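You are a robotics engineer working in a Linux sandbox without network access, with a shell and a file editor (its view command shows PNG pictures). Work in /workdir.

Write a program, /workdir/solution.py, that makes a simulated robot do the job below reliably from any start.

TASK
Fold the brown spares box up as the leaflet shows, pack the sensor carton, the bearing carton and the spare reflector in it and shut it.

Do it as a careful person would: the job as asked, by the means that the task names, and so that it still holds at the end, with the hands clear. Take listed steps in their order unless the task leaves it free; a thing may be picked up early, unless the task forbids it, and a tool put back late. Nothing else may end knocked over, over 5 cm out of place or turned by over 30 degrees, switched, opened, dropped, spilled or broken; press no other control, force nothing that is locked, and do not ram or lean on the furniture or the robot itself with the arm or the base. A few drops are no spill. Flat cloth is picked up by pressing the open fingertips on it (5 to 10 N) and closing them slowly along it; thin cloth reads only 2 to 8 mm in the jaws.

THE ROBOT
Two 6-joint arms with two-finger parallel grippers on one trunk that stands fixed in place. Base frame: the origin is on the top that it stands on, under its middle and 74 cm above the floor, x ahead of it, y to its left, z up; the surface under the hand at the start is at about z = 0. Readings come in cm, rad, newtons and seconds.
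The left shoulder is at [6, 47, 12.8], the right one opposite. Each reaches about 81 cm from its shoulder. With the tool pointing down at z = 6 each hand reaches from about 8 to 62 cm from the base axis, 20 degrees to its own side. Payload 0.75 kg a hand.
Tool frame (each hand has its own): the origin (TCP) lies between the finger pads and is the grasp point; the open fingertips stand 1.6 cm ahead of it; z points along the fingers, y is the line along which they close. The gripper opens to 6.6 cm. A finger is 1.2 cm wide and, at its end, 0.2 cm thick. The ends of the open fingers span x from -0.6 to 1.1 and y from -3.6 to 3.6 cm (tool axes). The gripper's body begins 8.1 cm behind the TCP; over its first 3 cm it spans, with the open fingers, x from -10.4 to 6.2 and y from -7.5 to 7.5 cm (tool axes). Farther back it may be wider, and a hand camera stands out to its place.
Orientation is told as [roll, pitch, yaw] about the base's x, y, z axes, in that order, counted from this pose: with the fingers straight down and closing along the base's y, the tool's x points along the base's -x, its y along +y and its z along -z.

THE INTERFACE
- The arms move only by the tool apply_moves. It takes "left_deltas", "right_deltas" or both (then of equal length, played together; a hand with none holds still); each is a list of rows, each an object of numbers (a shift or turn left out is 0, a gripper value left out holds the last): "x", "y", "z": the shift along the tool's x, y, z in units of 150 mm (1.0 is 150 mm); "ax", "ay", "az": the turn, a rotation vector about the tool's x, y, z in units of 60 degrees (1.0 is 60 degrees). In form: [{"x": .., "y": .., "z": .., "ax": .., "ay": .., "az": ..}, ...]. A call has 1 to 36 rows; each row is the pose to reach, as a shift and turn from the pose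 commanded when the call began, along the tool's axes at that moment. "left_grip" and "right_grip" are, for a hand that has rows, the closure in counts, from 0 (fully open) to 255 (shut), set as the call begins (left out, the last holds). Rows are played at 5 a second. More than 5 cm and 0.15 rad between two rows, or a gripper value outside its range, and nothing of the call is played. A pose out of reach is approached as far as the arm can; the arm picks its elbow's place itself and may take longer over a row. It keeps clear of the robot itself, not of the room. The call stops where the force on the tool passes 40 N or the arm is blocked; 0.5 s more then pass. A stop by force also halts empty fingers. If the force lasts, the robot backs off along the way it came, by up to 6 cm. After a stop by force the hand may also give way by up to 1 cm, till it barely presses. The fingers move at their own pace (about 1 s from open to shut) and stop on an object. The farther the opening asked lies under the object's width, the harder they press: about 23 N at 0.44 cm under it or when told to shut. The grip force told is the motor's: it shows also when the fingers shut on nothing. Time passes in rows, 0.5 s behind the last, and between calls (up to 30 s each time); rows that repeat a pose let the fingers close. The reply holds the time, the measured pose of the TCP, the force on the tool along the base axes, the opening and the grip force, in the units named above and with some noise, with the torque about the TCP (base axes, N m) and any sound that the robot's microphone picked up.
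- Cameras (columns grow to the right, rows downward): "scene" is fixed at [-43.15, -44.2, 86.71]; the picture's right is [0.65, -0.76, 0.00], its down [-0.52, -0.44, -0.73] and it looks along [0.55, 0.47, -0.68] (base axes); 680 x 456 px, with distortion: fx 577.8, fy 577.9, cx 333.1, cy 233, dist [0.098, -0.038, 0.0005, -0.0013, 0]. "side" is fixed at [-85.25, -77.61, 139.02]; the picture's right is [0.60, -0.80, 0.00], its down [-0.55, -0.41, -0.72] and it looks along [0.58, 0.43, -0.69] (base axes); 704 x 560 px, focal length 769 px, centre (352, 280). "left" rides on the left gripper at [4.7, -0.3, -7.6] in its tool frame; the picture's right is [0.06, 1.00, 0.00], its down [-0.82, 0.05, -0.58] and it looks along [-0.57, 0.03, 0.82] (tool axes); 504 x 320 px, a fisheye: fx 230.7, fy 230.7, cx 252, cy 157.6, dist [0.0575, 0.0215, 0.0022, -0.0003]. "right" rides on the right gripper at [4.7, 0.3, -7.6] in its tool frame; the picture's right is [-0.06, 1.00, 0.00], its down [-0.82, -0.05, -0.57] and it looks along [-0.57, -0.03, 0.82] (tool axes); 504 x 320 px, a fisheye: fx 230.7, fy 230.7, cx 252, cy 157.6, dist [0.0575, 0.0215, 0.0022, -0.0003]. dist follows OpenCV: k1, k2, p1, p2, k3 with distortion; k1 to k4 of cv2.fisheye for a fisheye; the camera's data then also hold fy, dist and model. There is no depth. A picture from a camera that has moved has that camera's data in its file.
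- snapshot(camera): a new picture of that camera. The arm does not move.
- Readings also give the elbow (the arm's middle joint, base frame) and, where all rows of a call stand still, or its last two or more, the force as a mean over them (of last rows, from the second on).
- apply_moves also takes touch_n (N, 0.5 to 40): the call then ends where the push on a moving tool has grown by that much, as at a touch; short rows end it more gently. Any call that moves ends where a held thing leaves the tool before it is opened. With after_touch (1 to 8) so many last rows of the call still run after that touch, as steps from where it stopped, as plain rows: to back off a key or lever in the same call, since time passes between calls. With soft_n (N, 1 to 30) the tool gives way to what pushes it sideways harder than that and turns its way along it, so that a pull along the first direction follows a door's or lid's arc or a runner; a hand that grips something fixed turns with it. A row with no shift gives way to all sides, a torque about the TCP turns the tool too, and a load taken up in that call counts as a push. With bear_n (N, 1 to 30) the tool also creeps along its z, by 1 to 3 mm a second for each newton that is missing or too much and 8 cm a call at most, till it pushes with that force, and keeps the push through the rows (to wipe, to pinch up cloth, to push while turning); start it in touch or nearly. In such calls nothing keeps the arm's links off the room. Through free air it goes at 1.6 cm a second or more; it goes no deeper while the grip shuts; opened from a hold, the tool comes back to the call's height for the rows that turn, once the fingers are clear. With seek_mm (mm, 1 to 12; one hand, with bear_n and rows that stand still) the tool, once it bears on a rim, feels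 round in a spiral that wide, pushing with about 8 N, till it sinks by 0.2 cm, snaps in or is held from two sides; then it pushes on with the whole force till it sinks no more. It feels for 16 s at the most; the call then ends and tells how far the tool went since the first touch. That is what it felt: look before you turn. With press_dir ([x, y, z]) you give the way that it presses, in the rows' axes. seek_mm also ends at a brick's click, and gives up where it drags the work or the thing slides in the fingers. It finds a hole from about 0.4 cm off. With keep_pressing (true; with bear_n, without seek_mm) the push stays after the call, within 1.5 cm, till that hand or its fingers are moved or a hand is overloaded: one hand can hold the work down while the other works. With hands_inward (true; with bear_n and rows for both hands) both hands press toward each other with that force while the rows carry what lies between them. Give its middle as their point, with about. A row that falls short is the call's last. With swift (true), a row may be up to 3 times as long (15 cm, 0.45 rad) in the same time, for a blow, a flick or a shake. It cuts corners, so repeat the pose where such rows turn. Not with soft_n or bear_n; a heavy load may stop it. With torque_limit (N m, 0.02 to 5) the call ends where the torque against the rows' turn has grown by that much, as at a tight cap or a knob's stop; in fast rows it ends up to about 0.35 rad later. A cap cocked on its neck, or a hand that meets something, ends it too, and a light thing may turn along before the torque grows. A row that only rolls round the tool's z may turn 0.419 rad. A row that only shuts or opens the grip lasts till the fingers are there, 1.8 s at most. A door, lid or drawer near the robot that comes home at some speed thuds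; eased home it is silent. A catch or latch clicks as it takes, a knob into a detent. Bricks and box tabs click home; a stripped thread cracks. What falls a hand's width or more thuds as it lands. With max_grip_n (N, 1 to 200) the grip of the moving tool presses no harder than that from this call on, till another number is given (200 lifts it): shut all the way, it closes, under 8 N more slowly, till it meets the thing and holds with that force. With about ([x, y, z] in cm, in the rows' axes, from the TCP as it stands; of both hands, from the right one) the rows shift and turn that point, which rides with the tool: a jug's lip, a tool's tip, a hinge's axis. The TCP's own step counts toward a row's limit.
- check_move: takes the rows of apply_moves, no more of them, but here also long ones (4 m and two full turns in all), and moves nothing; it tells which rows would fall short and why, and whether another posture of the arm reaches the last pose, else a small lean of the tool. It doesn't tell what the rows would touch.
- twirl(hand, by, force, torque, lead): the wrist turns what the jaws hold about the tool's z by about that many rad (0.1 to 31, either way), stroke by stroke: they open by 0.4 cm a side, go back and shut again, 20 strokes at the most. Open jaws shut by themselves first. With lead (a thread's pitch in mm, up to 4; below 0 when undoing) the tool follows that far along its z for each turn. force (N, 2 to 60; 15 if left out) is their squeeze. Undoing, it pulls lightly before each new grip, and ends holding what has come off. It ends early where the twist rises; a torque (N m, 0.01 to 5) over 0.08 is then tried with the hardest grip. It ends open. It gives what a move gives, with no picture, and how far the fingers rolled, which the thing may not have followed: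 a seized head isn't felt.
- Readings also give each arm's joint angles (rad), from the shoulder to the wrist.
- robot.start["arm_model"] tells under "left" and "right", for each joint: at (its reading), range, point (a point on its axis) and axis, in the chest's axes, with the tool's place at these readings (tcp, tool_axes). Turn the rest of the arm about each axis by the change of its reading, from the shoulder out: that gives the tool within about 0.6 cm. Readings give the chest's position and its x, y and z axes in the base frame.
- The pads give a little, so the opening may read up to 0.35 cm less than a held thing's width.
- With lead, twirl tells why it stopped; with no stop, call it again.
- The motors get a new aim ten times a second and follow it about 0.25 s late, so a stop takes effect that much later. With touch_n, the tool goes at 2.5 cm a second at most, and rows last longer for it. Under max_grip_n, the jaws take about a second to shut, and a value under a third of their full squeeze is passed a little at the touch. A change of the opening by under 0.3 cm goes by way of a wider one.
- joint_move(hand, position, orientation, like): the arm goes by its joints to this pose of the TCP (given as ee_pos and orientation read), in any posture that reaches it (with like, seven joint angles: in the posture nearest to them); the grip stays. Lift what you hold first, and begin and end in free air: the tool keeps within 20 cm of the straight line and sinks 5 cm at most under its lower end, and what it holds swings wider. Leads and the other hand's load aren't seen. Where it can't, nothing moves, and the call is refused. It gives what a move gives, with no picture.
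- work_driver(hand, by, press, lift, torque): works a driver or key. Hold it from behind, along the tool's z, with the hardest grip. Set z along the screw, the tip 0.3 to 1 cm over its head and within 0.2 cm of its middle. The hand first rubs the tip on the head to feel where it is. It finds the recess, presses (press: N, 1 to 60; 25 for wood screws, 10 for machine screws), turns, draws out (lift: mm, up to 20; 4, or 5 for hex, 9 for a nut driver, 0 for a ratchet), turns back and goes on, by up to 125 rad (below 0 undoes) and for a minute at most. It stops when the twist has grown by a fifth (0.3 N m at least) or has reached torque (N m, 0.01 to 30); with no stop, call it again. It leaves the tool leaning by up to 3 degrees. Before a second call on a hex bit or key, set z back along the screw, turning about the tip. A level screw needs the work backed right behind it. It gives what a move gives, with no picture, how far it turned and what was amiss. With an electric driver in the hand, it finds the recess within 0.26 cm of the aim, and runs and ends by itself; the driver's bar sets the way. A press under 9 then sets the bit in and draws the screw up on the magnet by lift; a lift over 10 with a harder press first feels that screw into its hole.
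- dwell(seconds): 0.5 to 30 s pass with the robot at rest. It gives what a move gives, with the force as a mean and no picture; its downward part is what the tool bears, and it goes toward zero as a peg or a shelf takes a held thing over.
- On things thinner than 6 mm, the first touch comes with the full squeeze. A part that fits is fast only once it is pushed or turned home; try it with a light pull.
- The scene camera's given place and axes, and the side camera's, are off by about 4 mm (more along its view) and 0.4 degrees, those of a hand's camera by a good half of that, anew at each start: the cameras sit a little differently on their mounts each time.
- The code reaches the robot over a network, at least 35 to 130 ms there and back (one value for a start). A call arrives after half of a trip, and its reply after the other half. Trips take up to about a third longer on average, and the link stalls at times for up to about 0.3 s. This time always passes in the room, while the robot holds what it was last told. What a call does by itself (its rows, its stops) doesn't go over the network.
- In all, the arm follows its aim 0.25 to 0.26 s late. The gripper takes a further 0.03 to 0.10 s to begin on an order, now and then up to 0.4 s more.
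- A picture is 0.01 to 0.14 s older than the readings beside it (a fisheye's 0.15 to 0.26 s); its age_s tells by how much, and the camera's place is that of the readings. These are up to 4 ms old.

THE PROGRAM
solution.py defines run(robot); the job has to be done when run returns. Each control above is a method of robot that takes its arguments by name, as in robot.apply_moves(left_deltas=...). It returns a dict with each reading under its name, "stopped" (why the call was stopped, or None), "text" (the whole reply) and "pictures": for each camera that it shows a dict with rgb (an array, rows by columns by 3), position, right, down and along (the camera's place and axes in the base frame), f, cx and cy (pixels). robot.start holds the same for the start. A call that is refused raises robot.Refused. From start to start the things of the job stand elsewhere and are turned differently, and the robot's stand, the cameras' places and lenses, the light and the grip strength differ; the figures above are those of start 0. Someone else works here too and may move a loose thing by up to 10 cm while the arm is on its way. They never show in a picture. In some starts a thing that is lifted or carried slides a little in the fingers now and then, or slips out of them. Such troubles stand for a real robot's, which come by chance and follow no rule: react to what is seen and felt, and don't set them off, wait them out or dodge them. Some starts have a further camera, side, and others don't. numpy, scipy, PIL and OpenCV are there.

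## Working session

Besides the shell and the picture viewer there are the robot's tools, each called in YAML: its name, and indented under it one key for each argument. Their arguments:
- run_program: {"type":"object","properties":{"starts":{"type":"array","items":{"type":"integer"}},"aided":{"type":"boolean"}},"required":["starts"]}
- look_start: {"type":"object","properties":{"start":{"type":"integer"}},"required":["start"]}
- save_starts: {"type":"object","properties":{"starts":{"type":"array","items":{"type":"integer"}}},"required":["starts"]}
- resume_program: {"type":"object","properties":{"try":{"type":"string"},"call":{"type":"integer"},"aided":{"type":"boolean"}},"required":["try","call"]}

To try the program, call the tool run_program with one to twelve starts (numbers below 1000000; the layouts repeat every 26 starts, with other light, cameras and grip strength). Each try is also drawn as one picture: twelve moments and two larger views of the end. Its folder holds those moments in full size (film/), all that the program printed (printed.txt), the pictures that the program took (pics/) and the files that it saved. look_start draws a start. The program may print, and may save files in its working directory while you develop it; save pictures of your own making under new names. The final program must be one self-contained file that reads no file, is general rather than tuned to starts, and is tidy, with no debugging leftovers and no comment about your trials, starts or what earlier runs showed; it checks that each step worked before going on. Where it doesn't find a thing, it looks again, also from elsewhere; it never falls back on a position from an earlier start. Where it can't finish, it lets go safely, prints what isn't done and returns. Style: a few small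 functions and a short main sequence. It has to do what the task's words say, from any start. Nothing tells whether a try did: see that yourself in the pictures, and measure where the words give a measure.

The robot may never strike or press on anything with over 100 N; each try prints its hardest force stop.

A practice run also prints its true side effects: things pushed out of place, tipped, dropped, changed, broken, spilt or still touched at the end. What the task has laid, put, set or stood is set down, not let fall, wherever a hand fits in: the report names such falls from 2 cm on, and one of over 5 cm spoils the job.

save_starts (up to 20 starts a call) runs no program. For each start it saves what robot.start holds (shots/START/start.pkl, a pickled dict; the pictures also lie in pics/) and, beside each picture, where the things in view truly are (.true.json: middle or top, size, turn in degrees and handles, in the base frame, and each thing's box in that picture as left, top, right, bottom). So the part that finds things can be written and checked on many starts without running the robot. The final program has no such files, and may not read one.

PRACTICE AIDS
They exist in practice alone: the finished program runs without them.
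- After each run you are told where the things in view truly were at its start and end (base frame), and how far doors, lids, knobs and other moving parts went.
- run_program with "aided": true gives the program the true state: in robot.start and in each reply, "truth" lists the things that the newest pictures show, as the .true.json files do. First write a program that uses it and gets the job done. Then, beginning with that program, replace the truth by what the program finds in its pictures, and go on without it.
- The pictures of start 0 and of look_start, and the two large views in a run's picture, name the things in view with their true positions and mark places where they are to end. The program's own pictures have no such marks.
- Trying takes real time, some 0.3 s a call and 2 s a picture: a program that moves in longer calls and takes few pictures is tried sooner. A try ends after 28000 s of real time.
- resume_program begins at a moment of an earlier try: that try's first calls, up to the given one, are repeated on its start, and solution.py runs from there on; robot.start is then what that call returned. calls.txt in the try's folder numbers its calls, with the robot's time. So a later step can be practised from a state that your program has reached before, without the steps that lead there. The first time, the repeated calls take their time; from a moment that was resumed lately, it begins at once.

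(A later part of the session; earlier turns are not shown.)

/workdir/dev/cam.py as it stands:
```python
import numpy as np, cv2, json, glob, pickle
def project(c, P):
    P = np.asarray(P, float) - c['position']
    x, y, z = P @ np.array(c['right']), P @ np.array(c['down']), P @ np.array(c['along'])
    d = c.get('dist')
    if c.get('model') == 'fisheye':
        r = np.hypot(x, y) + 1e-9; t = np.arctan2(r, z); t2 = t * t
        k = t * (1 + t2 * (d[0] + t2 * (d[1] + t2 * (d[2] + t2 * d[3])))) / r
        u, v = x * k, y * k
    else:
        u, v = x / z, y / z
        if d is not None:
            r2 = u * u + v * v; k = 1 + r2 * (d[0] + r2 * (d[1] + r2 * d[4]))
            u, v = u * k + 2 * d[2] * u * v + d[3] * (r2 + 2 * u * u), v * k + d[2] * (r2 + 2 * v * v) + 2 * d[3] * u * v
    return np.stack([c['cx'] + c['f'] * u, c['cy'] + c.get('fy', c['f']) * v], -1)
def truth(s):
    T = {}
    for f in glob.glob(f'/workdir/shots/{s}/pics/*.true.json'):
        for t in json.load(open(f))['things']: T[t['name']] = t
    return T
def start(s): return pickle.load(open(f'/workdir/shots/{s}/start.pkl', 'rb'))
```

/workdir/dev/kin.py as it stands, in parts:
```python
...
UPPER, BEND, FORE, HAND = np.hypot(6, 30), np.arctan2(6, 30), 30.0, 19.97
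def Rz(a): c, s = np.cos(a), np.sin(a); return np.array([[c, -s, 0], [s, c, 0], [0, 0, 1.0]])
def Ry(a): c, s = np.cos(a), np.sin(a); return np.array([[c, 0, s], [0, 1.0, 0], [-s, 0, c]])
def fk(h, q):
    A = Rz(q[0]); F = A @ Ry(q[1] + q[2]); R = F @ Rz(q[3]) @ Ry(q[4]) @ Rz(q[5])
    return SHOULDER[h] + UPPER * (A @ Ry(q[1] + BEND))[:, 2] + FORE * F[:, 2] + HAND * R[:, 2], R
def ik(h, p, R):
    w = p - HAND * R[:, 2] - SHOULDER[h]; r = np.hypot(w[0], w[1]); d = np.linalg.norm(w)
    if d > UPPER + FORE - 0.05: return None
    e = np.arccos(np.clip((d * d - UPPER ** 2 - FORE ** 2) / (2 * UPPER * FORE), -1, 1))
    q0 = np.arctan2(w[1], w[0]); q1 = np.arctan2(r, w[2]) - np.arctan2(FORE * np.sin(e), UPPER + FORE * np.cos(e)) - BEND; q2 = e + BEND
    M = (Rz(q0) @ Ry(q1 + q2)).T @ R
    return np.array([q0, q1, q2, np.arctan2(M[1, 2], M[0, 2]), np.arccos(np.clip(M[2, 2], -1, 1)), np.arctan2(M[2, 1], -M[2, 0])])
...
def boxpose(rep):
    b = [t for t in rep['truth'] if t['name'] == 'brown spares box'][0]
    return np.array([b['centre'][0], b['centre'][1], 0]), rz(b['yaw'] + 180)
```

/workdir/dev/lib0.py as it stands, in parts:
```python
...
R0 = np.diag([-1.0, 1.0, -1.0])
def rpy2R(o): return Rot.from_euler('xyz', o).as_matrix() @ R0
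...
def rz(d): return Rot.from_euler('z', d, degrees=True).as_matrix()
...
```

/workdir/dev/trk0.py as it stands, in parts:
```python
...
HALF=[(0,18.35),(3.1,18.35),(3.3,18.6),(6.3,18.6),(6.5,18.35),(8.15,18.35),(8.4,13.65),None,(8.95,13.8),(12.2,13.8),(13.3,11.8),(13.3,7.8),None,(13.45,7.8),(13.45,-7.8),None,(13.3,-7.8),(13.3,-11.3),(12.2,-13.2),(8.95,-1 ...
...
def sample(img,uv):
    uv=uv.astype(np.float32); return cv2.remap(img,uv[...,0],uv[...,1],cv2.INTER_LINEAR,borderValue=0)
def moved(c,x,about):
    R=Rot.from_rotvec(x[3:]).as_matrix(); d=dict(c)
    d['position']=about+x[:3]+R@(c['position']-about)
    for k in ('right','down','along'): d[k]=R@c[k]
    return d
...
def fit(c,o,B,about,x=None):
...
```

```bash
cd /workdir/dev; cat > an6.py <<'E'
from trk0 import *
np.set_printoptions(precision=3)
def lever(q):
    A = Rz(q[0]); F = A @ Ry(q[1] + q[2]); G=F@Rz(q[3]); R = G @ Ry(q[4]) @ Rz(q[5])
    up=UPPER*(A@Ry(q[1]+BEND))[:,2]; fo=FORE*F[:,2]; g=np.array([0,0,-1.])
    ax=[A[:,2],A[:,1],A[:,1],F[:,2],G[:,1],R[:,2]]
    return np.array([[np.cross(v,g)@a for v in (up*(j<2),fo*(j<3),R[:,2],R[:,0])] for j,a in enumerate(ax)])
rows=[]
for i,s in enumerate((0,24)):
  D,P,T=pickle.load(open(f'/workdir/runs/005_start{s}/cal.pkl','rb'))
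  for d in D:
    if d[1]==0: continue
    g=np.zeros(4); g[2*i+(d[0]=='left')]=1
    m=ik(d[0],*d[5])
    rows.append((g,lever(d[2]),np.sign(d[2]-d[3]),1000*(m-d[2])))
for j in range(6):
    X=np.array([np.r_[r[0],r[1][j],r[2][j],r[2][j]*r[1][j]] for r in rows]); y=np.array([r[3][j] for r in rows])
    c=np.linalg.lstsq(X,y,rcond=1e-6)[0]; print(j,c[:4],c[4:8],c[8:], 'res',(X@c-y).std().round(2))
E
python3 an6.py
```

```text
0 [ 1.261 -0.915  2.795 -0.182] [0. 0. 0. 0.] [-4.519  0.     0.     0.     0.   ] res 2.71
1 [-4.104 -5.297 -4.188 -4.904] [ 0.549  0.336  1.612 -2.107] [-5.704 -0.249 -0.076 -1.554  0.96 ] res 3.52
2 [9.061 9.822 9.044 8.878] [ 0.    -0.184  1.343 -0.289] [-5.081 -0.    -0.189 -2.831 -2.409] res 5.59
3 [-22.204  18.528 -23.593  16.458] [ 0.    -0.     3.599  4.223] [-3.813  0.     0.     0.126 -0.131] res 5.61
4 [-2.002 -0.041 -2.864  1.034] [ 0.     0.     3.526 -3.356] [-2.54   0.     0.    -0.236 -0.05 ] res 4.25
5 [ 9.158 -4.184 11.559 -3.323] [-0.     0.    -0.     1.997] [-5.883  0.     0.     0.    -0.226] res 6.26
```

```bash
cd /workdir/dev; cat >> an6.py <<'E'
print()
Ds=[(2*i+(d[0]=='left'),np.array(start(s)[d[0]+'_ee_pos']),d) for i,s in enumerate((0,24)) for d in pickle.load(open(f'/workdir/runs/005_start{s}/cal.pkl','rb'))[0] if d[1]]
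Lv=np.array([lever(d[2]) for _,_,d in Ds]); Sg=np.array([np.sign(d[2]-d[3]) for _,_,d in Ds]); M=np.array([ik(d[0],*d[5]) for _,_,d in Ds])
def res(x,pr=0):
    E=x[:24].reshape(4,6); Q=[]
    for g,p0,d in Ds:
        p,R=fk(d[0],d[2]); Re=Rot.from_rotvec(E[g,3:]/100).as_matrix(); Q.append(ik(d[0],p0+E[g,:3]+Re@(p-p0),Re@R))
    tau=Lv@np.r_[1/30,x[24]/30,x[25],x[26]]
    r=1000*(M-np.array(Q))-(tau*x[27:33]-Sg*(x[33:39]+x[39:45]*np.abs(tau)))
    if pr: print(E,x[24:27],x[27:].reshape(3,6),r.std(0),sep='\n')
    return np.r_[r.ravel(),x*.05]
res(least_squares(res,np.r_[np.zeros(24),.7,.3,0,np.ones(18)],loss='soft_l1',f_scale=3).x,1)
E
python3 an6.py | tail -10
```

```text
[[ 0.121 -0.067  0.602 -0.111 -1.833 -0.012]
 [-0.009  0.083  0.522 -0.012 -1.648  0.083]
 [ 0.079 -0.04   0.614 -0.049 -1.921 -0.033]
 [ 0.062  0.068  0.47   0.022 -1.484  0.028]]
[ 0.954  0.214 -0.029]
[[-0.    13.712  6.408 30.955 21.684  1.029]
 [ 4.516  1.882 -1.752  3.421  2.053  5.649]
 [ 0.     7.129 11.277  7.423  5.891 15.614]]
[2.153 3.366 5.727 3.595 4.09  4.543]
```

```bash
cd /workdir/dev; cat > an7.py <<'E'
from trk0 import *
np.set_printoptions(precision=3)
exec(open('an6.py').read().split('rows=[]')[0].split('precision=3)')[1])
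G=[]
for si,s in enumerate((0,24)):
  D,Pc,T=pickle.load(open(f'/workdir/runs/005_start{s}/cal.pkl','rb')); o,B=boxpose({'truth':T})
  for i,(h,(p,R),q,c,qc) in enumerate(Pc):
    x,n,e,sd=fit(c,o,B,p)
    d=[d for d in D if np.allclose(d[4],q)][0]
    if sd[:3].max()<.3 and n>60 and d[1] and np.abs(x[:3]).max()<1.6:
        G.append((2*si+(h=='left'),h,ik(h,p,R),np.sign(q-d[3]),p+x[:3],Rot.from_rotvec(x[3:]).as_matrix()@R))
def res(x,pr=0):
    r=[]
    for g,h,q,sg,p,R in G:
        X=x[12*g:12*g+12]; tau=lever(q)@[1/30,.95/30,.21,-.03]
        play=np.clip(tau*x[54:60]-sg,-1,1)
        P,Q=fk(h,q+(X[:6]+x[48:54]*play+x[60:66]*tau)/1000); P=P+Q@X[6:9]; Q=Q@Rot.from_rotvec(X[9:12]/1000).as_matrix()
        r.append(np.r_[P-p,Rot.from_matrix(Q@R.T).as_rotvec()*25])
    r=np.array(r)
    if pr: print(x[:48].reshape(4,12),x[48:].reshape(3,6),r.std(0),len(r),sep='\n')
    return np.r_[r.ravel()/.12,x[:48]/np.tile([25]*6+[.15]*3+[4]*3,4),(x[48:54]-6)/6,(x[54:60]-[0,10,10,40,40,20])/20,x[60:66]/10]
res(least_squares(res,np.r_[np.zeros(48),[6]*6,0,10,10,40,40,20,np.zeros(6)],loss='soft_l1',max_nfev=30).x,1)
E
python3 an7.py
```

```text
[[ -9.923  -3.207  -3.241   9.708  11.339 -36.599  -0.323   0.061   0.179   0.807   0.951  -0.534]
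 [ 19.175 -13.509  -1.753 -74.231 -14.836   6.895  -0.13   -0.07   -0.004   1.523  -2.667   0.176]
 [-15.281   8.866 -28.132   0.299  37.036 -23.723  -0.113  -0.273   0.051  -1.726  -0.837  -0.442]
 [-25.793   8.305  -4.166  43.705 -48.669 -19.662  -0.229   0.005  -0.18   -0.213  -1.274  -0.404]]
[[ 2.399  6.111  4.322  6.114  2.757  1.392]
 [-0.    10.    10.     7.181  0.202 20.013]
 [-0.    -3.414  3.358  0.786 -2.88   0.072]]
[0.165 0.134 0.182 0.159 0.189 0.132]
37
```

```bash
cd /workdir/dev; cat > an8.py <<'E'
from trk0 import *
# finger inner face in the tool's xz-plane, and side / front views of the other hand
def grid(im,x0,z0,k):
    im=im.clip(0,255).astype(np.uint8).copy()
    for x in range(-30,30):
        for z in range(-30,30):
            cv2.circle(im,(int((x-x0)*k),int((z-z0)*k)),1+(x%5==0 and z%5==0),(255,0,0) if (x or z) else (0,255,255),-1)
    return im
acc=0
for s in range(26):
    d=start(s); c=d['pictures']['right']; p=np.array(d['right_ee_pos']); R=rpy2R(d['right_orientation'])
    X,Z=np.meshgrid(np.arange(-4,5,1/60),np.arange(-8,3,1/60))
    acc=acc+sample(c['rgb'].astype(np.float32),project(c,p+np.stack([X,X*0-3.3,Z],-1)@R.T))/26
out=[grid(255*(acc/255)**.6,-4,-8,60)]
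import json
for f,ax,rr in (('8_left',0,rz(0)),('9_left',1,rz(90)),('10_left',1,rz(90))):
    c=pickle.load(open(f'/workdir/runs/003_start0/{f}.pkl','rb'))['pictures']['left']
    p=np.array([19.53,-13.72,10.5]); R=rr@R0
    c=moved(c,np.r_[0,0,1,np.radians([-2.2,2.5,3.5])],np.array([22.3,8.1,15.2]))
    X,Z=np.meshgrid(np.arange(-14 if ax==0 else -9,9,1/22),np.arange(-26,4,1/22)); P=np.stack([X*(ax==0),X*(ax==1),Z],-1)
    out.append(grid(255*(sample(c['rgb'].astype(np.float32),project(c,p+P@R.T))/255)**.6,X[0,0],-26,22))
cv2.imwrite('/workdir/pics/m.png',np.hstack([o[:660] for o in out])[...,::-1])
E
python3 an8.py
```

```text
(no output)
```

View /workdir/pics/m.png

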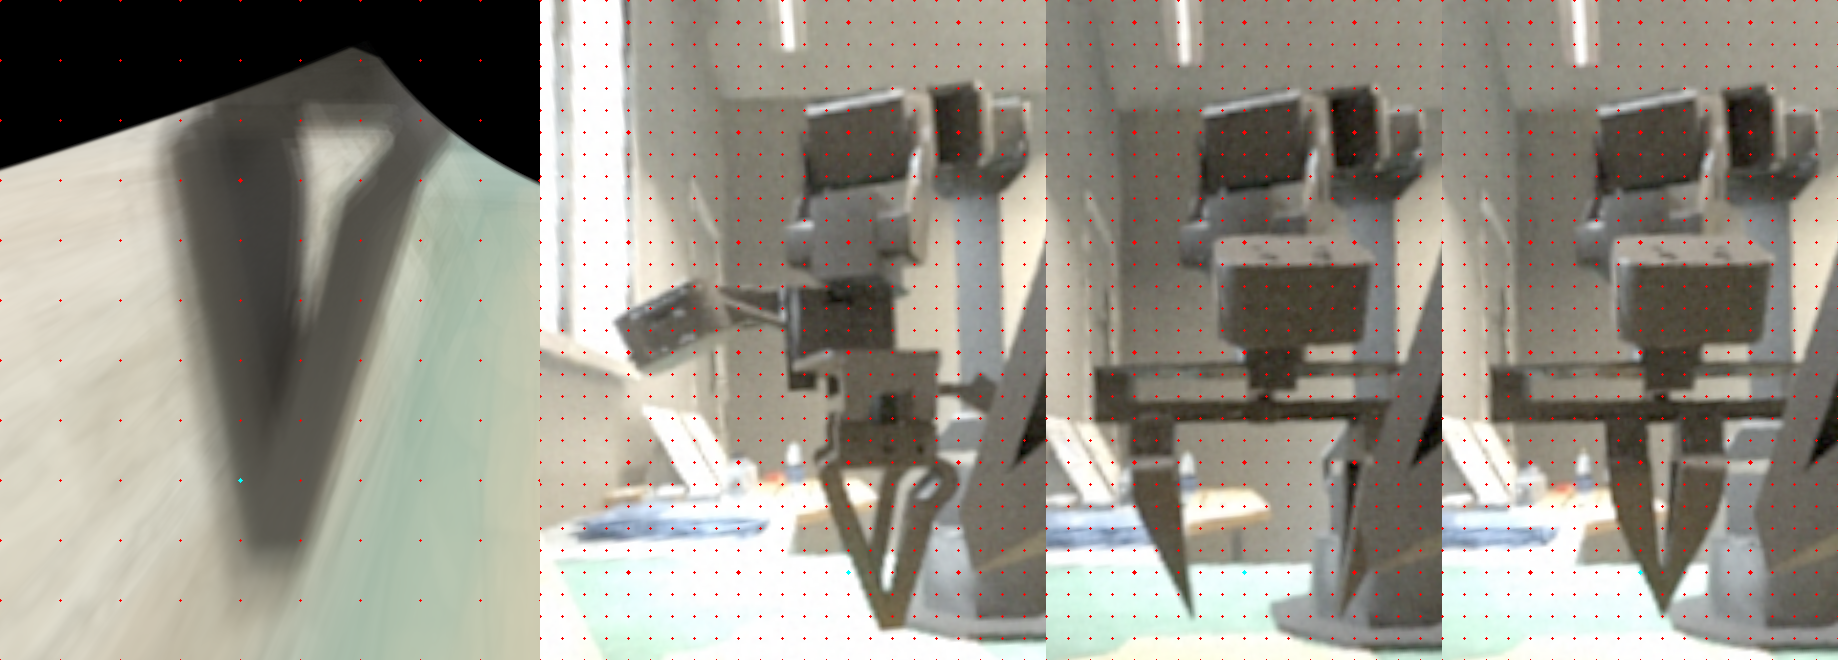

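```bash
cd /workdir
cat > dev/ctl.py <<'E'
import numpy as np, cv2, time, pickle
from scipy.spatial.transform import Rotation as Rot
np.set_printoptions(precision=2, suppress=True, linewidth=200)
DOWN = np.diag([-1.0, 1.0, -1.0])
SHOULDER = {'left': np.array([6.0, 47.0, 12.8]), 'right': np.array([6.0, -47.0, 12.8])}
UPPER, BEND, FORE, HAND = np.hypot(6, 30), np.arctan2(6, 30), 30.0, 19.97
TIP = np.array([0.3, 0.0, 1.6])
SAG = np.array([0, 13.7, 6.4, 31, 21.7, 0]) / 1000
DRAG = np.array([4.5, 1.9, 0, 3.4, 2.0, 5.6]) / 1000
DRAG_LOADED = np.array([0, 7.1, 9.6, 7.4, 5.9, 0]) / 1000
PLAY = np.array([3, 0, 0, 6, 3, 2]) / 1000
def rx(d): c, s = np.cos(np.radians(d)), np.sin(np.radians(d)); return np.array([[1.0, 0, 0], [0, c, -s], [0, s, c]])
def ry(d): c, s = np.cos(np.radians(d)), np.sin(np.radians(d)); return np.array([[c, 0, s], [0, 1.0, 0], [-s, 0, c]])
def rz(d): c, s = np.cos(np.radians(d)), np.sin(np.radians(d)); return np.array([[c, -s, 0], [s, c, 0], [0, 0, 1.0]])
def cosd(d): return np.cos(np.radians(d))
def sind(d): return np.sin(np.radians(d))
def links(q):
    d = np.degrees(q); A = rz(d[0]); F = A @ ry(d[1] + d[2]); G = F @ rz(d[3]); R = G @ ry(d[4]) @ rz(d[5])
    return UPPER * (A @ ry(d[1] + np.degrees(BEND)))[:, 2], FORE * F[:, 2], R, np.array([A[:, 2], A[:, 1], A[:, 1], F[:, 2], G[:, 1], R[:, 2]])
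def fk(h, q):
    up, fore, R, _ = links(q)
    return SHOULDER[h] + up + fore + HAND * R[:, 2], R
def load(q):
    up, fore, R, axes = links(q)
    arm = np.outer([0, 1, 0, 0, 0, 0], up / 30) + np.outer([0, 1, 1, 0, 0, 0], fore / 31.5) + 0.214 * R[:, 2] - 0.03 * R[:, 0]
    return (np.cross(arm, [0, 0, -1.0]) * axes).sum(1)
def ik(h, p, R):
    w = p - HAND * R[:, 2] - SHOULDER[h]; r = np.hypot(w[0], w[1]); d = np.linalg.norm(w)
    e = np.arccos(np.clip((d * d - UPPER ** 2 - FORE ** 2) / (2 * UPPER * FORE), -1, 1))
    q0 = np.arctan2(w[1], w[0]); q1 = np.arctan2(r, w[2]) - np.arctan2(FORE * np.sin(e), UPPER + FORE * np.cos(e)) - BEND; q2 = e + BEND
    M = (rz(np.degrees(q0)) @ ry(np.degrees(q1 + q2))).T @ R
    return np.array([q0, q1, q2, np.arctan2(M[1, 2], M[0, 2]), np.arccos(np.clip(M[2, 2], -1, 1)), np.arctan2(M[2, 1], -M[2, 0])])
QLO = np.array([-3, -1.78, 0.3, -3, 0.1, -3]); QHI = np.array([3, 1.2, 3.05, 3, 2.17, 3])
class Arm:
    def __init__(s, name, rep):
        s.name = name; s.off = np.zeros(6); s.way = np.zeros(6); s.bias = np.zeros(6); s.read(rep)
        s.cmd = (s.told[0] + [0.05, 0, 0.55], DOWN); s.q = s.joints()
    def read(s, rep):
        s.told = np.array(rep[s.name + '_ee_pos'], float), Rot.from_euler('xyz', rep[s.name + '_orientation']).as_matrix() @ DOWN
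        s.force = np.array(rep[s.name + '_force']); s.opening = rep[s.name + '_opening']
    def joints(s): return ik(s.name, *s.told) + s.off - PLAY * s.way
    def tip(s, q=None):
        p, R = fk(s.name, s.joints() if q is None else q); return p + R @ TIP, R
    def goal(s): return s.tip(s.q)
    def aim(s, p, R):
        q = ik(s.name, p - R @ TIP, R)
        if (q < QLO).any() or (q > QHI).any(): LOG('LIMIT', s.name, p, q)
        s.way = np.clip(s.way + (q - s.q) / 0.004, -1, 1); s.q = q; t = load(q)
        return fk(s.name, q - s.off + s.bias - SAG * t + s.way * (PLAY + DRAG + DRAG_LOADED * np.abs(t)))
    def rows(s, poses):
        p0, Q = s.cmd; out = []
        for pose in poses:
            s.cmd = p, R = s.aim(*pose)
            d = np.r_[Q.T @ (p - p0) / 15, Rot.from_matrix(Q.T @ R).as_rotvec() / np.radians(60)]
            out.append(dict(zip(('x', 'y', 'z', 'ax', 'ay', 'az'), map(float, d))))
        return out
class Bot:
    def __init__(s, robot):
        s.r = robot; s.last = robot.start; s.arm = {h: Arm(h, s.last) for h in SHOULDER}; s.L, s.R = s.arm['left'], s.arm['right']; s.calls = 0
    def take(s, rep):
        s.last = rep; s.calls += 1
        for a in s.arm.values(): a.read(rep)
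    def go(s, left=None, right=None, step=2.5, turn=0.1, lg=None, rg=None, **kw):
        W = {h: list(w) for h, w in (('left', left), ('right', right)) if w}
        for h, g in (('left', lg), ('right', rg)):
            if g is not None: kw[h + '_grip'] = g; W.setdefault(h, [s.arm[h].goal()])
        at = {h: s.arm[h].goal() for h in W}; P = {h: [] for h in W}
        for i in range(max(map(len, W.values()))):
            to = {h: W[h][min(i, len(W[h]) - 1)] for h in W}
            d = {h: (np.array(to[h][0]) - at[h][0], Rot.from_matrix(at[h][1].T @ to[h][1]).as_rotvec()) for h in W}
            n = max(1, int(np.ceil(max(max(np.linalg.norm(v) / step, np.linalg.norm(a) / turn) for v, a in d.values()))))
            for h, (v, a) in d.items(): P[h] += [(at[h][0] + v * k / n, at[h][1] @ Rot.from_rotvec(a * k / n).as_matrix()) for k in range(1, n + 1)]
            at = {h: P[h][-1] for h in W}
        for i in range(0, max(map(len, P.values())), 36):
            s.take(s.r.apply_moves(**{h + '_deltas': s.arm[h].rows(P[h][i:i + 36]) for h in P}, **kw))
            odd = [l for l in s.last['text'].split('\n') if not l.startswith(('time_s', 'left_', 'right_', 'chest', 'left joints', 'right joints'))]
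            if odd: LOG('  !!', odd)
            if s.last['stopped'] or 'short' in s.last['text']:
                for h in P: a = s.arm[h]; a.q = a.joints(); a.way[:] = 0; a.cmd = a.aim(*a.tip())
                return False
        return True
    def snap(s, cam):
        s.calls += 1
        return s.r.snapshot(camera=cam)['pictures'][cam]
_log = open('log.txt', 'w')
def LOG(*a): print(*a, file=_log, flush=True)
SH = {'left side': 'S+', 'right side': 'S-', 'left front ear': 'FE+', 'right front ear': 'FE-', 'left back ear': 'BE+', 'right back ear': 'BE-', 'front wall': 'FW', 'wall top': 'WT', 'inner wall': 'IW', 'back wall': 'BW', 'lid': 'LID', 'left lid wing': 'W+', 'right lid wing': 'W-', 'lid flap': 'FL'}
def state(rep):
    T = {t['name']: t for t in rep.get('truth', [])}; b = T.get('brown spares box')
    s = '' if b is None else f"box {b['centre']} {(b['yaw'] + 360) % 360 - 180:.0f} t{b['tilt']} "
    return s + ' '.join(f"{v}={T['brown spares box ' + k]['now']:.0f}" for k, v in SH.items() if 'brown spares box ' + k in T and abs(T['brown spares box ' + k]['now']) > 0.5)
def boxpose(rep):
    b = [t for t in rep['truth'] if t['name'] == 'brown spares box'][0]
    return np.array([b['centre'][0], b['centre'][1], 0]), rz(b['yaw'] + 180)
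class Ex(Bot):
    def __init__(s, robot):
        Bot.__init__(s, robot)
        s.R.off = np.array([-9.9, -3.2+6, -3.2+4, 9.7, 11.3, -36.6]) / 1000; s.L.off = np.array([19.2, -13.5+6, -1.8+4, -74, -14.8, 6.9]) / 1000
        for a in s.arm.values(): a.q = a.joints()
        s.see()
    def see(s): s.c, s.B = boxpose(s.last)
    def T(s, p, R, off=(0, 0, 0)):
        R = s.B @ R @ DOWN
        return s.c + s.B @ np.array(p, float) - R @ np.array(off, float), R
    def log(s, h, tag='', off=(0, 0, 0)):
        a = s.arm[h]; p, R = a.tip(); g, Q = a.goal()
        LOG(s.calls, tag, h[0], s.B.T @ (p + R @ off - s.c), 'e', s.B.T @ (p - g), 'F', np.round(s.B.T @ a.force).astype(int), state(s.last))
E
cat > dev/e4.py <<'E'
def run(robot):
    b = Ex(robot); T = b.T
    L = rx(-25) @ rz(-90)
    Rr = ry(20) @ rz(90); f = (0, -3.3, 0)
    b.go(left=[([28, 25, 20], rz(-50) @ DOWN), T([2, 6.5, 3], L)], right=[T([8, -15, 15], rz(90)), T([14.6, -6, 2], Rr, f)])
    b.log('left'); b.log('right', '', f)
    b.go(left=[T([2, 6.5, -1.2], L)], right=[T([14.6, -6, 0.5], Rr, f)], step=0.5); b.log('left'); b.log('right', '', f)
    for x, z in ((14.6, 0.1), (14.6, -0.1), (14, -.1), (13.5, -.1), (13, -.1), (12.5, -.1), (12, -.1)):
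        b.go(right=[T([x, -6, z], Rr, f)], step=0.3); b.log('right', '', f)
    b.snap('right')
    for a in (2, 4, 6, 10, 15, 20, 30, 40, 50, 60):
        b.go(right=[T([8.65 + 3.3 * cosd(a), -6, 3.3 * sind(a)], Rr, f)], step=0.3); b.log('right', a, f)
        if a in (10, 30, 60): b.snap('left')
    b.go(right=[T([15, -6, 4], Rr, f)], step=1); b.log('right', '', f)
    b.take(robot.dwell(seconds=5)); b.log('right')
E
cat dev/ctl.py dev/e4.py > solution.py
```

```text
(no output)
```

run_program:
  starts: [0]
  aided: true

```text
start 0: the program ran to its end; ended at 31 s after 25 calls; force stops 0; side effects: spares box is still touched; picture: runs/006_start0/film.png
truly, at the start (base frame, cm): brown spares box middle [19.5, -9.6, 0.2], turned -175.0 degrees; sensor carton middle [10.7, 32.7, 1.5], turned -14.0 degrees; brown spares box inside top [19.5, -9.7, 0.3], turned -175.0 degrees; bearing carton middle [8.3, 25.0, 1.4], turned -14.0 degrees; spare reflector middle [5.9, 17.4, 1.3], turned -21.0 degrees; orange wiper middle [35.2, 45.7, 1.9], its own corners [[25.3, 43.6, 2.6], [26.5, 51.3, 0.1], [45.1, 55.6, 0.1], [32.3, 41.2, 1.0]], 28% lying open; brown spares box lid flap middle [22.2, -39.7, 0.2], turned to 0.0 degrees (shut 90.0, open 0.0); brown spares box left lid wing middle [31.4, -29.5, 0.2], turned to 0.0 degrees (shut 90.0, open 0.0); blue t-shirt middle [57.2, 47.6, 4.6], its own corners (two of the hem, then the upper outer ends) [[47.3, 51.9, 0.2], [50.5, 50.0, 0.1], [47.5, 43.6, 3.1], [47.5, 45.1, 0.4]], the middle of its top edge [63.0, 45.4, 7.9], 13% lying open; brown spares box lid middle [21.3, -30.1, 0.2], turned to 0.0 degrees (shut 90.0, open 0.0); brown spares box left back ear middle [31.4, -19.0, 0.2],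 turned to 0.0 degrees (shut 90.0, open 0.0); brown spares box right lid wing middle [11.4, -31.3, 0.2], turned to 0.0 degrees (shut 90.0, open 0.0); brown spares box back wall middle [20.4, -20.1, 0.2], turned to -0.0 degrees (shut 90.0, open 0.0); spares tray middle [8.3, 25.0, 0.7], turned -17.0 degrees; brown spares box left side middle [30.5, -8.6, 0.2], turned to 0.0 degrees (shut 90.0, open 0.0); leaflet middle [48.7, -5.2, 13.3], turned -106.0 degrees
truly, at the end (base frame, cm): brown spares box middle [19.0, -10.4, 0.2], turned -178.0 degrees; sensor carton middle [10.7, 32.7, 1.5], turned -14.0 degrees; brown spares box inside top [19.0, -10.6, 0.3], turned -178.0 degrees; bearing carton middle [8.3, 25.0, 1.4], turned -14.0 degrees; spare reflector middle [5.9, 17.4, 1.3], turned -21.0 degrees; brown spares box front wall middle [18.6, 0.2, 0.2], turned to 0.1 degrees (shut 90.0, open 0.0); brown spares box wall top middle [18.5, 2.9, 0.2], turned to -0.0 degrees (shut 90.0, open 0.0); brown spares box left side middle [30.0, -10.0, 0.2], turned to 0.8 degrees (shut 90.0, open 0.0); brown spares box inner wall middle [18.4, 5.6, 0.2], turned to -0.0 degrees (shut 90.0, open 0.0); brown spares box left back ear middle [30.4, -20.5, 0.2], turned to 0.0 degrees (shut 90.0, open 0.0); brown spares box left front ear middle [29.6, 0.7, 0.2], turned to 0.0 degrees (shut 90.0, open 0.0); brown spares box right front ear middle [7.5, -0.1, 0.2], turned to 0.0 degrees (shut 90.0, open 0.0); brown spares box right side middle [7.9, -10.8, 0.2], turned to 0.1 degrees (shut 90.0, open 0.0); brown spares box back wall middle [19.3, -21.0, 0.2], turned to -0.0 degrees (shut 90.0, open 0.0); brown spares box left lid wing middle [29.7, -31.0, 0.2], turned to 0.0 degrees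 (shut 90.0, open 0.0); leaflet middle [49.9, -5.2, 13.3], turned -104.0 degrees
truly, parts that move: brown spares box lid flap turns from 90 (shut) to 0 (open) degrees: 0 at the start, 0 to 0 on the way, 0 at the end; brown spares box left lid wing turns from 90 (shut) to 0 (open) degrees: 0 at the start, 0 to 0 on the way, 0 at the end; brown spares box lid turns from 90 (shut) to 0 (open) degrees: 0 at the start, 0 to 0 on the way, -0 at the end; brown spares box left back ear turns from 90 (shut) to 0 (open) degrees: 0 at the start, 0 to 0 on the way, 0 at the end; brown spares box right lid wing turns from 90 (shut) to 0 (open) degrees: 0 at the start, 0 to 0 on the way, 0 at the end; brown spares box back wall turns from 90 (shut) to 0 (open) degrees: -0 at the start, -0.1 to -0 on the way, -0 at the end; brown spares box left side turns from 90 (shut) to 0 (open) degrees: 0 at the start, 0 to 3.2 on the way, 0.8 at the end; brown spares box front wall turns from 90 (shut) to 0 (open) degrees: -0 at the start, -0 to 0.1 on the way, 0.1 at the end
```

```bash
cd /workdir; cat $(ls -d runs/* | tail -1)/log.txt
```

```text
1  l [1.95 6.53 2.9 ] e [-0.05  0.03 -0.1 ] F [-1  3  0] box [19.5, -9.6, 0.2] 5 t0 
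1  r [14.51 -6.03  2.18] e [-0.09 -0.04  0.17] F [-4 -3  3] box [19.5, -9.6, 0.2] 5 t0 
2  l [2.1  5.95 0.38] e [ 0.1  -0.55  1.58] F [ 1  5 16] box [19.7, -10.1, 0.2] 5 t0 
2  r [14.5  -5.83  0.64] e [-0.1   0.16  0.14] F [-2  1  4] box [19.7, -10.1, 0.2] 5 t0 
3  r [14.54 -5.81  0.23] e [-0.06  0.18  0.13] F [-2  1  4] box [19.7, -10.1, 0.2] 5 t0 
4  r [14.5  -5.8   0.06] e [-0.1   0.21  0.16] F [1 1 2] box [19.7, -10.1, 0.2] 5 t0 
5  r [14.28 -6.09 -0.01] e [ 0.28 -0.08  0.09] F [ 3  2 -1] box [19.7, -10.1, 0.2] 5 t0 
6  r [13.62 -6.14 -0.02] e [ 0.12 -0.12  0.07] F [ 4  2 -2] box [19.7, -10.1, 0.2] 5 t0 
7  r [13.52 -6.26  0.  ] e [ 0.51 -0.23  0.06] F [ 6  3 -1] box [19.6, -10.2, 0.2] 5 t0 
8  r [13.35 -6.39 -0.03] e [ 0.84 -0.35  0.02] F [ 7  2 -1] box [19.5, -10.2, 0.2] 4 t0 
9  r [13.05 -6.63 -0.01] e [ 1.03 -0.56  0.05] F [8 1 1] box [19.3, -10.3, 0.2] 3 t0 
11 2 r [12.99 -6.67  0.12] e [ 1.02 -0.59 -0.05] F [ 8  0 -2] box [19.2, -10.3, 0.2] 3 t0 S+=2
12 4 r [12.86 -6.74  0.16] e [ 0.9  -0.67 -0.11] F [ 6  0 -2] box [19.1, -10.3, 0.2] 3 t0 S+=2
13 6 r [12.77 -6.83  0.2 ] e [ 0.83 -0.76 -0.17] F [ 5 -1 -3] box [19.0, -10.4, 0.2] 2 t0 S+=2
14 10 r [12.68 -6.89  0.25] e [ 0.78 -0.82 -0.33] F [ 5 -3 -4] box [19.0, -10.4, 0.2] 2 t0 S+=3
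16 15 r [11.68 -6.11  0.62] e [-0.15 -0.1  -0.2 ] F [ 1  1 -1] box [18.9, -10.4, 0.2] 2 t0 S+=1
17 20 r [11.56 -6.02  0.82] e [-0.18 -0.03 -0.28] F [ 0  1 -2] box [18.9, -10.4, 0.2] 2 t0 S+=1
18 30 r [11.44 -5.98  1.54] e [-0.06  0.03 -0.1 ] F [ 1  1 -1] box [18.9, -10.4, 0.2] 2 t0 S+=1
20 40 r [11.03 -5.95  2.12] e [-0.14  0.05  0.01] F [ 1  2 -1] box [19.0, -10.4, 0.2] 2 t0 S+=1
21 50 r [10.73 -6.01  2.46] e [-0.04 -0.01 -0.05] F [ 2  2 -1] box [19.0, -10.4, 0.2] 2 t0 S+=1
22 60 r [10.25 -6.05  2.74] e [-0.04 -0.05 -0.1 ] F [ 3  2 -1] box [19.0, -10.4, 0.2] 2 t0 S+=1
24  r [15.15 -6.1   4.07] e [ 0.15 -0.1   0.07] F [-2 -2  0] box [19.0, -10.4, 0.2] 2 t0 S+=1
25  r [12.14 -6.07  5.23] e [ 0.25 -0.07  0.1 ] F [-2 -2 -1] box [19.0, -10.4, 0.2] 2 t0 S+=1
```

```bash
cd /workdir; cat > dev/e5.py <<'E'
def run(robot):
    b = Ex(robot); T = b.T
    L = rx(-25) @ rz(-90); f = (0, 3.3, 0)
    b.go(left=[([22, 25, 20], rz(-70) @ DOWN), T([3, -5, 3], L)], right=[T([-8, -15, 15], rz(90)), T([-14.6, -6, 3], ry(-40) @ rz(90), f)])
    b.go(left=[T([3, -5, 0.5], L), T([3, -4.3, -1.4], L)], step=0.5); b.log('left')
    for tilt in (58, 35):
        b.see(); Rr = ry(-tilt) @ rz(90); z0 = 0.2 * sind(tilt) - 0.2
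        b.go(right=[T([-14.6, -6, 2], Rr, f)]); b.go(right=[T([-14.6, -6, z0], Rr, f)], step=.5); b.log('right', '', f)
        for x in (13.8, 13.2, 12.6, 12, 11.4):
            b.go(left=[T([3 - max(0, 13.4 - x) * .6, -4.3, -1.4], L)], right=[T([-x, -6, z0], Rr, f)], step=0.3); b.log('right', '', f)
        b.snap('right')
        for a in (5, 10, 15, 20, 30, 45, 60):
            b.go(right=[T([-6.65 - 4.8 * cosd(a), -6, z0 + 4 * sind(a)], Rr, f)], step=0.3); b.log('right', a, f)
            if a in (15,): b.snap('right')
        b.go(left=[T([3, -4.3, -1.4], L)], right=[T([-15, -6, 4], Rr, f)], step=1); b.log('right', '', f)
E
cat dev/ctl.py dev/e5.py > solution.py
```

```text
(no output)
```

run_program:
  starts: [0]
  aided: true

```text
start 0: the program ran to its end; ended at 47 s after 36 calls; force stops 0; side effects: spares box is still touched; picture: runs/007_start0/film.png
truly, at the start (base frame, cm): brown spares box middle [19.5, -9.6, 0.2], turned -175.0 degrees; sensor carton middle [10.7, 32.7, 1.5], turned -14.0 degrees; brown spares box inside top [19.5, -9.7, 0.3], turned -175.0 degrees; bearing carton middle [8.3, 25.0, 1.4], turned -14.0 degrees; spare reflector middle [5.9, 17.4, 1.3], turned -21.0 degrees; orange wiper middle [35.2, 45.7, 1.9], its own corners [[25.3, 43.6, 2.6], [26.5, 51.3, 0.1], [45.1, 55.6, 0.1], [32.3, 41.2, 1.0]], 28% lying open; brown spares box lid flap middle [22.2, -39.7, 0.2], turned to 0.0 degrees (shut 90.0, open 0.0); brown spares box left lid wing middle [31.4, -29.5, 0.2], turned to 0.0 degrees (shut 90.0, open 0.0); blue t-shirt middle [57.2, 47.6, 4.6], its own corners (two of the hem, then the upper outer ends) [[47.3, 51.9, 0.2], [50.5, 50.0, 0.1], [47.5, 43.6, 3.1], [47.5, 45.1, 0.4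]], the middle of its top edge [63.0, 45.4, 7.9], 13% lying open; brown spares box lid middle [21.3, -30.1, 0.2], turned to 0.0 degrees (shut 90.0, open 0.0); brown spares box left back ear middle [31.4, -19.0, 0.2], turned to 0.0 degrees (shut 90.0, open 0.0); brown spares box right lid wing middle [11.4, -31.3, 0.2], turned to 0.0 degrees (shut 90.0, open 0.0); brown spares box back wall middle [20.4, -20.1, 0.2], turned to -0.0 degrees (shut 90.0, open 0.0); spares tray middle [8.3, 25.0, 0.7], turned -17.0 degrees; brown spares box left side middle [30.5, -8.6, 0.2], turned to 0.0 degrees (shut 90.0, open 0.0); leaflet middle [48.7, -5.2, 13.3], turned -106.0 degrees
truly, at the end (base frame, cm): brown spares box middle [21.6, -9.2, 0.2], turned -172.0 degrees; sensor carton middle [10.7, 32.7, 1.5], turned -14.0 degrees; brown spares box inside top [21.6, -9.4, 0.3], turned -172.0 degrees; bearing carton middle [8.3, 25.0, 1.4], turned -14.0 degrees; spare reflector middle [5.9, 17.4, 1.3], turned -21.0 degrees; brown spares box back wall middle [23.1, -19.7, 0.2], turned to 0.1 degrees (shut 90.0, open 0.0); brown spares box right back ear middle [12.2, -21.2, 0.2], turned to 0.1 degrees (shut 90.0, open 0.0); brown spares box right side middle [10.6, -10.8, 0.2], turned to 0.0 degrees (shut 90.0, open 0.0); brown spares box left side middle [32.5, -7.6, 0.2], turned to 0.2 degrees (shut 90.0, open 0.0); brown spares box left back ear middle [34.0, -18.0, 0.2], turned to 0.5 degrees (shut 90.0, open 0.0); brown spares box front wall middle [20.0, 1.3, 0.2], turned to 0.1 degrees (shut 90.0, open 0.0); brown spares box lid middle [24.6, -29.6, 0.2], turned to -0.0 degrees (shut 90.0, open 0.0); brown spares box right lid wing middle [14.7, -31.4, 0.2], turned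 to 0.0 degrees (shut 90.0, open 0.0); brown spares box wall top middle [19.6, 4.0, 0.2], turned to -0.0 degrees (shut 90.0, open 0.0); brown spares box left front ear middle [30.9, 3.0, 0.2], turned to -0.0 degrees (shut 90.0, open 0.0); brown spares box right front ear middle [9.0, -0.2, 0.2], turned to 0.0 degrees (shut 90.0, open 0.0)
truly, parts that move: brown spares box lid flap turns from 90 (shut) to 0 (open) degrees: 0 at the start, 0 to 0 on the way, 0 at the end; brown spares box left lid wing turns from 90 (shut) to 0 (open) degrees: 0 at the start, 0 to 0 on the way, 0 at the end; brown spares box lid turns from 90 (shut) to 0 (open) degrees: 0 at the start, 0 to 0 on the way, -0 at the end; brown spares box left back ear turns from 90 (shut) to 0 (open) degrees: 0 at the start, 0 to 0.6 on the way, 0.5 at the end; brown spares box right lid wing turns from 90 (shut) to 0 (open) degrees: 0 at the start, 0 to 0 on the way, 0 at the end; brown spares box back wall turns from 90 (shut) to 0 (open) degrees: -0 at the start, -0 to 0.1 on the way, 0.1 at the end; brown spares box left side turns from 90 (shut) to 0 (open) degrees: 0 at the start, 0 to 0.2 on the way, 0.2 at the end; brown spares box right back ear turns from 90 (shut) to 0 (open) degrees: 0 at the start, 0 to 0.1 on the way, 0.1 at the end
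```

```bash
cd /workdir; cat $(ls -d runs/* | tail -1)/log.txt
```

```text
2  l [ 3.02 -5.02  0.36] e [ 0.02 -0.72  1.76] F [ 1  0 12] box [19.5, -9.6, 0.2] 5 t0 
4  r [-14.65  -5.97   0.09] e [-0.04  0.02  0.12] F [-1  1  2] box [19.5, -9.6, 0.2] 5 t0 
5  r [-13.75  -5.89   0.09] e [0.04 0.1  0.12] F [-2  1  0] box [19.5, -9.6, 0.2] 5 t0 
6  r [-13.65  -5.92   0.08] e [-0.43  0.07  0.1 ] F [-4  1  2] box [19.5, -9.6, 0.2] 5 t0 
7  r [-13.58  -5.86   0.09] e [-0.96  0.15  0.11] F [-8 -1  4] box [19.6, -9.6, 0.2] 5 t0 
8  r [-13.11  -5.69   0.1 ] e [-1.08  0.32  0.11] F [-8  1  0] box [20.0, -9.3, 0.2] 5 t0 
9  r [-12.79  -5.63   0.11] e [-1.36  0.4   0.11] F [-9  0  0] box [20.3, -9.2, 0.2] 5 t0 
11 5 r [-12.32  -5.71   0.23] e [-0.84  0.32 -0.12] F [-6  2 -3] box [20.6, -9.2, 0.1] 6 t0 S-=2
12 10 r [-12.19  -5.75   0.49] e [-0.78  0.28 -0.2 ] F [-6  2 -3] box [20.7, -9.2, 0.2] 7 t0 S-=5
13 15 r [-12.08  -5.79   0.76] e [-0.76  0.25 -0.26] F [-5  2 -4] box [20.8, -9.1, 0.2] 7 t0 S-=8
15 20 r [-11.12  -6.02   1.33] e [ 0.05 -0.02 -0.01] F [-1  3 -2] box [20.7, -9.2, 0.2] 7 t0 
16 30 r [-10.77  -6.13   1.91] e [ 0.03 -0.12 -0.06] F [-1  2 -2] box [20.6, -9.2, 0.2] 7 t0 
17 45 r [-9.87 -6.07  2.81] e [ 0.17 -0.06  0.01] F [-2  2 -2] box [20.6, -9.2, 0.2] 7 t0 
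18 60 r [-8.98 -6.01  3.39] e [ 0.06  0.   -0.04] F [-1  2 -2] box [20.6, -9.2, 0.2] 7 t0 
19  r [-15.01  -6.24   3.94] e [-0.02 -0.23 -0.05] F [ 1 -2  1] box [20.5, -9.4, 0.2] 7 t0 
21  r [-14.46  -6.05   0.04] e [ 0.14 -0.06  0.14] F [-1 -1  6] box [20.5, -9.5, 0.2] 7 t0 
22  r [-14.47  -6.07   0.05] e [-0.67  0.01  0.14] F [-8 -6 11] box [20.7, -9.5, 0.2] 7 t0 
23  r [-13.49  -5.84   0.05] e [-0.28  0.19  0.13] F [-3  2  5] box [20.7, -9.6, 0.2] 7 t0 
24  r [-13.33  -5.79   0.04] e [-0.72  0.27  0.11] F [-7  2  3] box [20.8, -9.5, 0.2] 7 t0 
25  r [-12.86  -5.74   0.06] e [-0.84  0.31  0.12] F [-7  0  2] box [21.2, -9.3, 0.2] 8 t0 
26  r [-12.41  -5.73   0.07] e [-0.99  0.31  0.12] F [-8  1  3] box [21.6, -9.1, 0.2] 8 t0 BE+=1
28 5 r [-12.26  -6.02   0.11] e [-0.81  0.03 -0.19] F [-4  1 -2] box [21.6, -9.1, 0.2] 9 t0 
29 10 r [-11.34  -6.4    0.52] e [ 0.05 -0.39 -0.1 ] F [ 1 -1 -2] box [21.6, -9.0, 0.2] 9 t0 
30 15 r [-11.28  -6.14   0.9 ] e [ 0.01 -0.12 -0.06] F [-1  0 -2] box [21.6, -9.0, 0.2] 9 t0 
32 20 r [-11.2   -6.13   1.34] e [-0.03 -0.13  0.04] F [ 0  0 -2] box [21.6, -9.0, 0.2] 9 t0 
33 30 r [-10.81  -6.19   1.87] e [ 0.   -0.17 -0.06] F [-1  0 -2] box [21.6, -9.0, 0.2] 9 t0 
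34 45 r [-9.97 -6.17  2.68] e [ 0.09 -0.15 -0.08] F [-1 -1 -2] box [21.6, -9.0, 0.2] 9 t0 
35 60 r [-9.08 -6.21  3.28] e [-0.02 -0.21 -0.11] F [ 0  0 -1] box [21.6, -9.0, 0.2] 9 t0 
36  r [-15.02  -6.21   4.  ] e [-0.02 -0.21 -0.01] F [ 0 -1 -1] box [21.6, -9.2, 0.2] 8 t0 
```

```bash
cd /workdir; cat > dev/e6.py <<'E'
def run(robot):
    b = Ex(robot); T = b.T
    b.go(right=[T([-8, -15, 15], rz(90))], left=[([22, 25, 20], rz(-70) @ DOWN), T([-4, 16, 5], rx(-35) @ rz(-100))])
    for sg, grip, deep in ((-1, 8, 1.6), (1, 6, 1.8)):
        b.see(); f = (0, sg * 3.3, 0); Rr = lambda a: ry(sg * (3 - a)) @ rz(90); y = -5
        b.go(right=[T([sg * 7.6, y, 8], Rr(0), f), T([sg * 7.6, y, 1.5], Rr(0), f)], rg=0)
        b.go(right=[T([sg * 7.6, y, -deep], Rr(0), f)], step=.5); b.log('right', '', f)
        f = (0, sg * 2.9, 0)
        b.go(right=[T([sg * 7.6, y, -deep], Rr(0), f)] * 5, rg=255, max_grip_n=grip); b.log('right', b.R.opening, f)
        b.snap('left')
        for a in (4, 8, 12, 16, 20, 28, 36, 44):
            b.go(right=[T([sg * 7.6, y, -deep], Rr(a), f)], turn=.03); b.log('right', (a, b.R.opening), f)
            if a in (20, 44): b.snap('left')
        b.go(right=[T([sg * 7.6, y, 0.6], Rr(a), f)], rg=0); b.log('right', (a, b.R.opening), f)
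        b.go(right=[T([sg * 7.6, y, 9], Rr(a), f)]); b.log('right', (a, b.R.opening), f)
E
cat dev/ctl.py dev/e6.py > solution.py
```

```text
(no output)
```

run_program:
  starts: [0]
  aided: true

```text
start 0: the program ran to its end; ended at 46 s after 33 calls; force stops 4, the hardest at 57 N; side effects: none; picture: runs/008_start0/film.png
truly, at the start (base frame, cm): brown spares box middle [19.5, -9.6, 0.2], turned -175.0 degrees; sensor carton middle [10.7, 32.7, 1.5], turned -14.0 degrees; brown spares box inside top [19.5, -9.7, 0.3], turned -175.0 degrees; bearing carton middle [8.3, 25.0, 1.4], turned -14.0 degrees; spare reflector middle [5.9, 17.4, 1.3], turned -21.0 degrees; orange wiper middle [35.2, 45.7, 1.9], its own corners [[25.3, 43.6, 2.6], [26.5, 51.3, 0.1], [45.1, 55.6, 0.1], [32.3, 41.2, 1.0]], 28% lying open; brown spares box lid flap middle [22.2, -39.7, 0.2], turned to 0.0 degrees (shut 90.0, open 0.0); brown spares box left lid wing middle [31.4, -29.5, 0.2], turned to 0.0 degrees (shut 90.0, open 0.0); blue t-shirt middle [57.2, 47.6, 4.6], its own corners (two of the hem, then the upper outer ends) [[47.3, 51.9, 0.2], [50.5, 50.0, 0.1], [47.5, 43.6, 3.1], [47.5, 45.1, 0.4]], the middle of its top edge [63.0, 45.4, 7.9], 13% lying open; brown spares box lid middle [21.3, -30.1, 0.2], turned to 0.0 degrees (shut 90.0, open 0.0); brown spares box left back ear middle [31.4, -19.0, 0.2], turned to 0.0 degrees (shut 90.0, open 0.0); brown spares box right lid wing middle [11.4, -31.3, 0.2], turned to 0.0 degrees (shut 90.0, open 0.0); brown spares box back wall middle [20.4, -20.1, 0.2], turned to -0.0 degrees (shut 90.0, open 0.0); spares tray middle [8.3, 25.0, 0.7], turned -17.0 degrees; brown spares box left side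 middle [30.5, -8.6, 0.2], turned to 0.0 degrees (shut 90.0, open 0.0); leaflet middle [48.7, -5.2, 13.3], turned -106.0 degrees
truly, at the end (base frame, cm): brown spares box middle [18.2, -9.1, 0.2], turned -174.0 degrees; sensor carton middle [10.7, 32.7, 1.5], turned -14.0 degrees; brown spares box inside top [18.2, -9.2, 0.3], turned -174.0 degrees; bearing carton middle [8.3, 25.0, 1.4], turned -14.0 degrees; spare reflector middle [5.9, 17.4, 1.3], turned -21.0 degrees; brown spares box inner wall middle [16.6, 6.9, 0.2], turned to -0.0 degrees (shut 90.0, open 0.0); brown spares box wall top middle [16.9, 4.2, 0.2], turned to -0.0 degrees (shut 90.0, open 0.0); brown spares box front wall middle [17.1, 1.5, 0.2], turned to 0.3 degrees (shut 90.0, open 0.0); brown spares box right front ear middle [6.1, 0.5, 0.2], turned to 0.1 degrees (shut 90.0, open 0.0); brown spares box left side middle [29.2, -7.9, 0.2], turned to 0.0 degrees (shut 90.0, open 0.0); brown spares box left back ear middle [30.3, -18.4, 0.2], turned to 0.1 degrees (shut 90.0, open 0.0); brown spares box left front ear middle [28.1, 2.8, 0.2], turned to 0.2 degrees (shut 90.0, open 0.0); brown spares box back wall middle [19.3, -19.6, 0.2], turned to -0.0 degrees (shut 90.0, open 0.0); brown spares box right side middle [7.2, -10.2, 0.2], turned to 0.3 degrees (shut 90.0, open 0.0); spares tray middle [8.3, 25.0, 0.7], turned -17.0 degrees; brown spares box left lid wing middle [30.4, -28.9, 0.2], turned to 0.0 degrees (shut 90.0, open 0.0)
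truly, parts that move: brown spares box lid flap turns from 90 (shut) to 0 (open) degrees: 0 at the start, 0 to 0 on the way, 0 at the end; brown spares box left lid wing turns from 90 (shut) to 0 (open) degrees: 0 at the start, 0 to 0 on the way, 0 at the end; brown spares box lid turns from 90 (shut) to 0 (open) degrees: 0 at the start, -0.3 to 0 on the way, 0 at the end; brown spares box left back ear turns from 90 (shut) to 0 (open) degrees: 0 at the start, 0 to 0.1 on the way, 0.1 at the end; brown spares box right lid wing turns from 90 (shut) to 0 (open) degrees: 0 at the start, 0 to 0 on the way, 0 at the end; brown spares box back wall turns from 90 (shut) to 0 (open) degrees: -0 at the start, -0 to 0.3 on the way, -0 at the end; brown spares box left side turns from 90 (shut) to 0 (open) degrees: 0 at the start, 0 to 0.1 on the way, 0 at the end; brown spares box inner wall turns from 90 (shut) to 0 (open) degrees: 0 at the start, 0 to 0 on the way, -0 at the end
```

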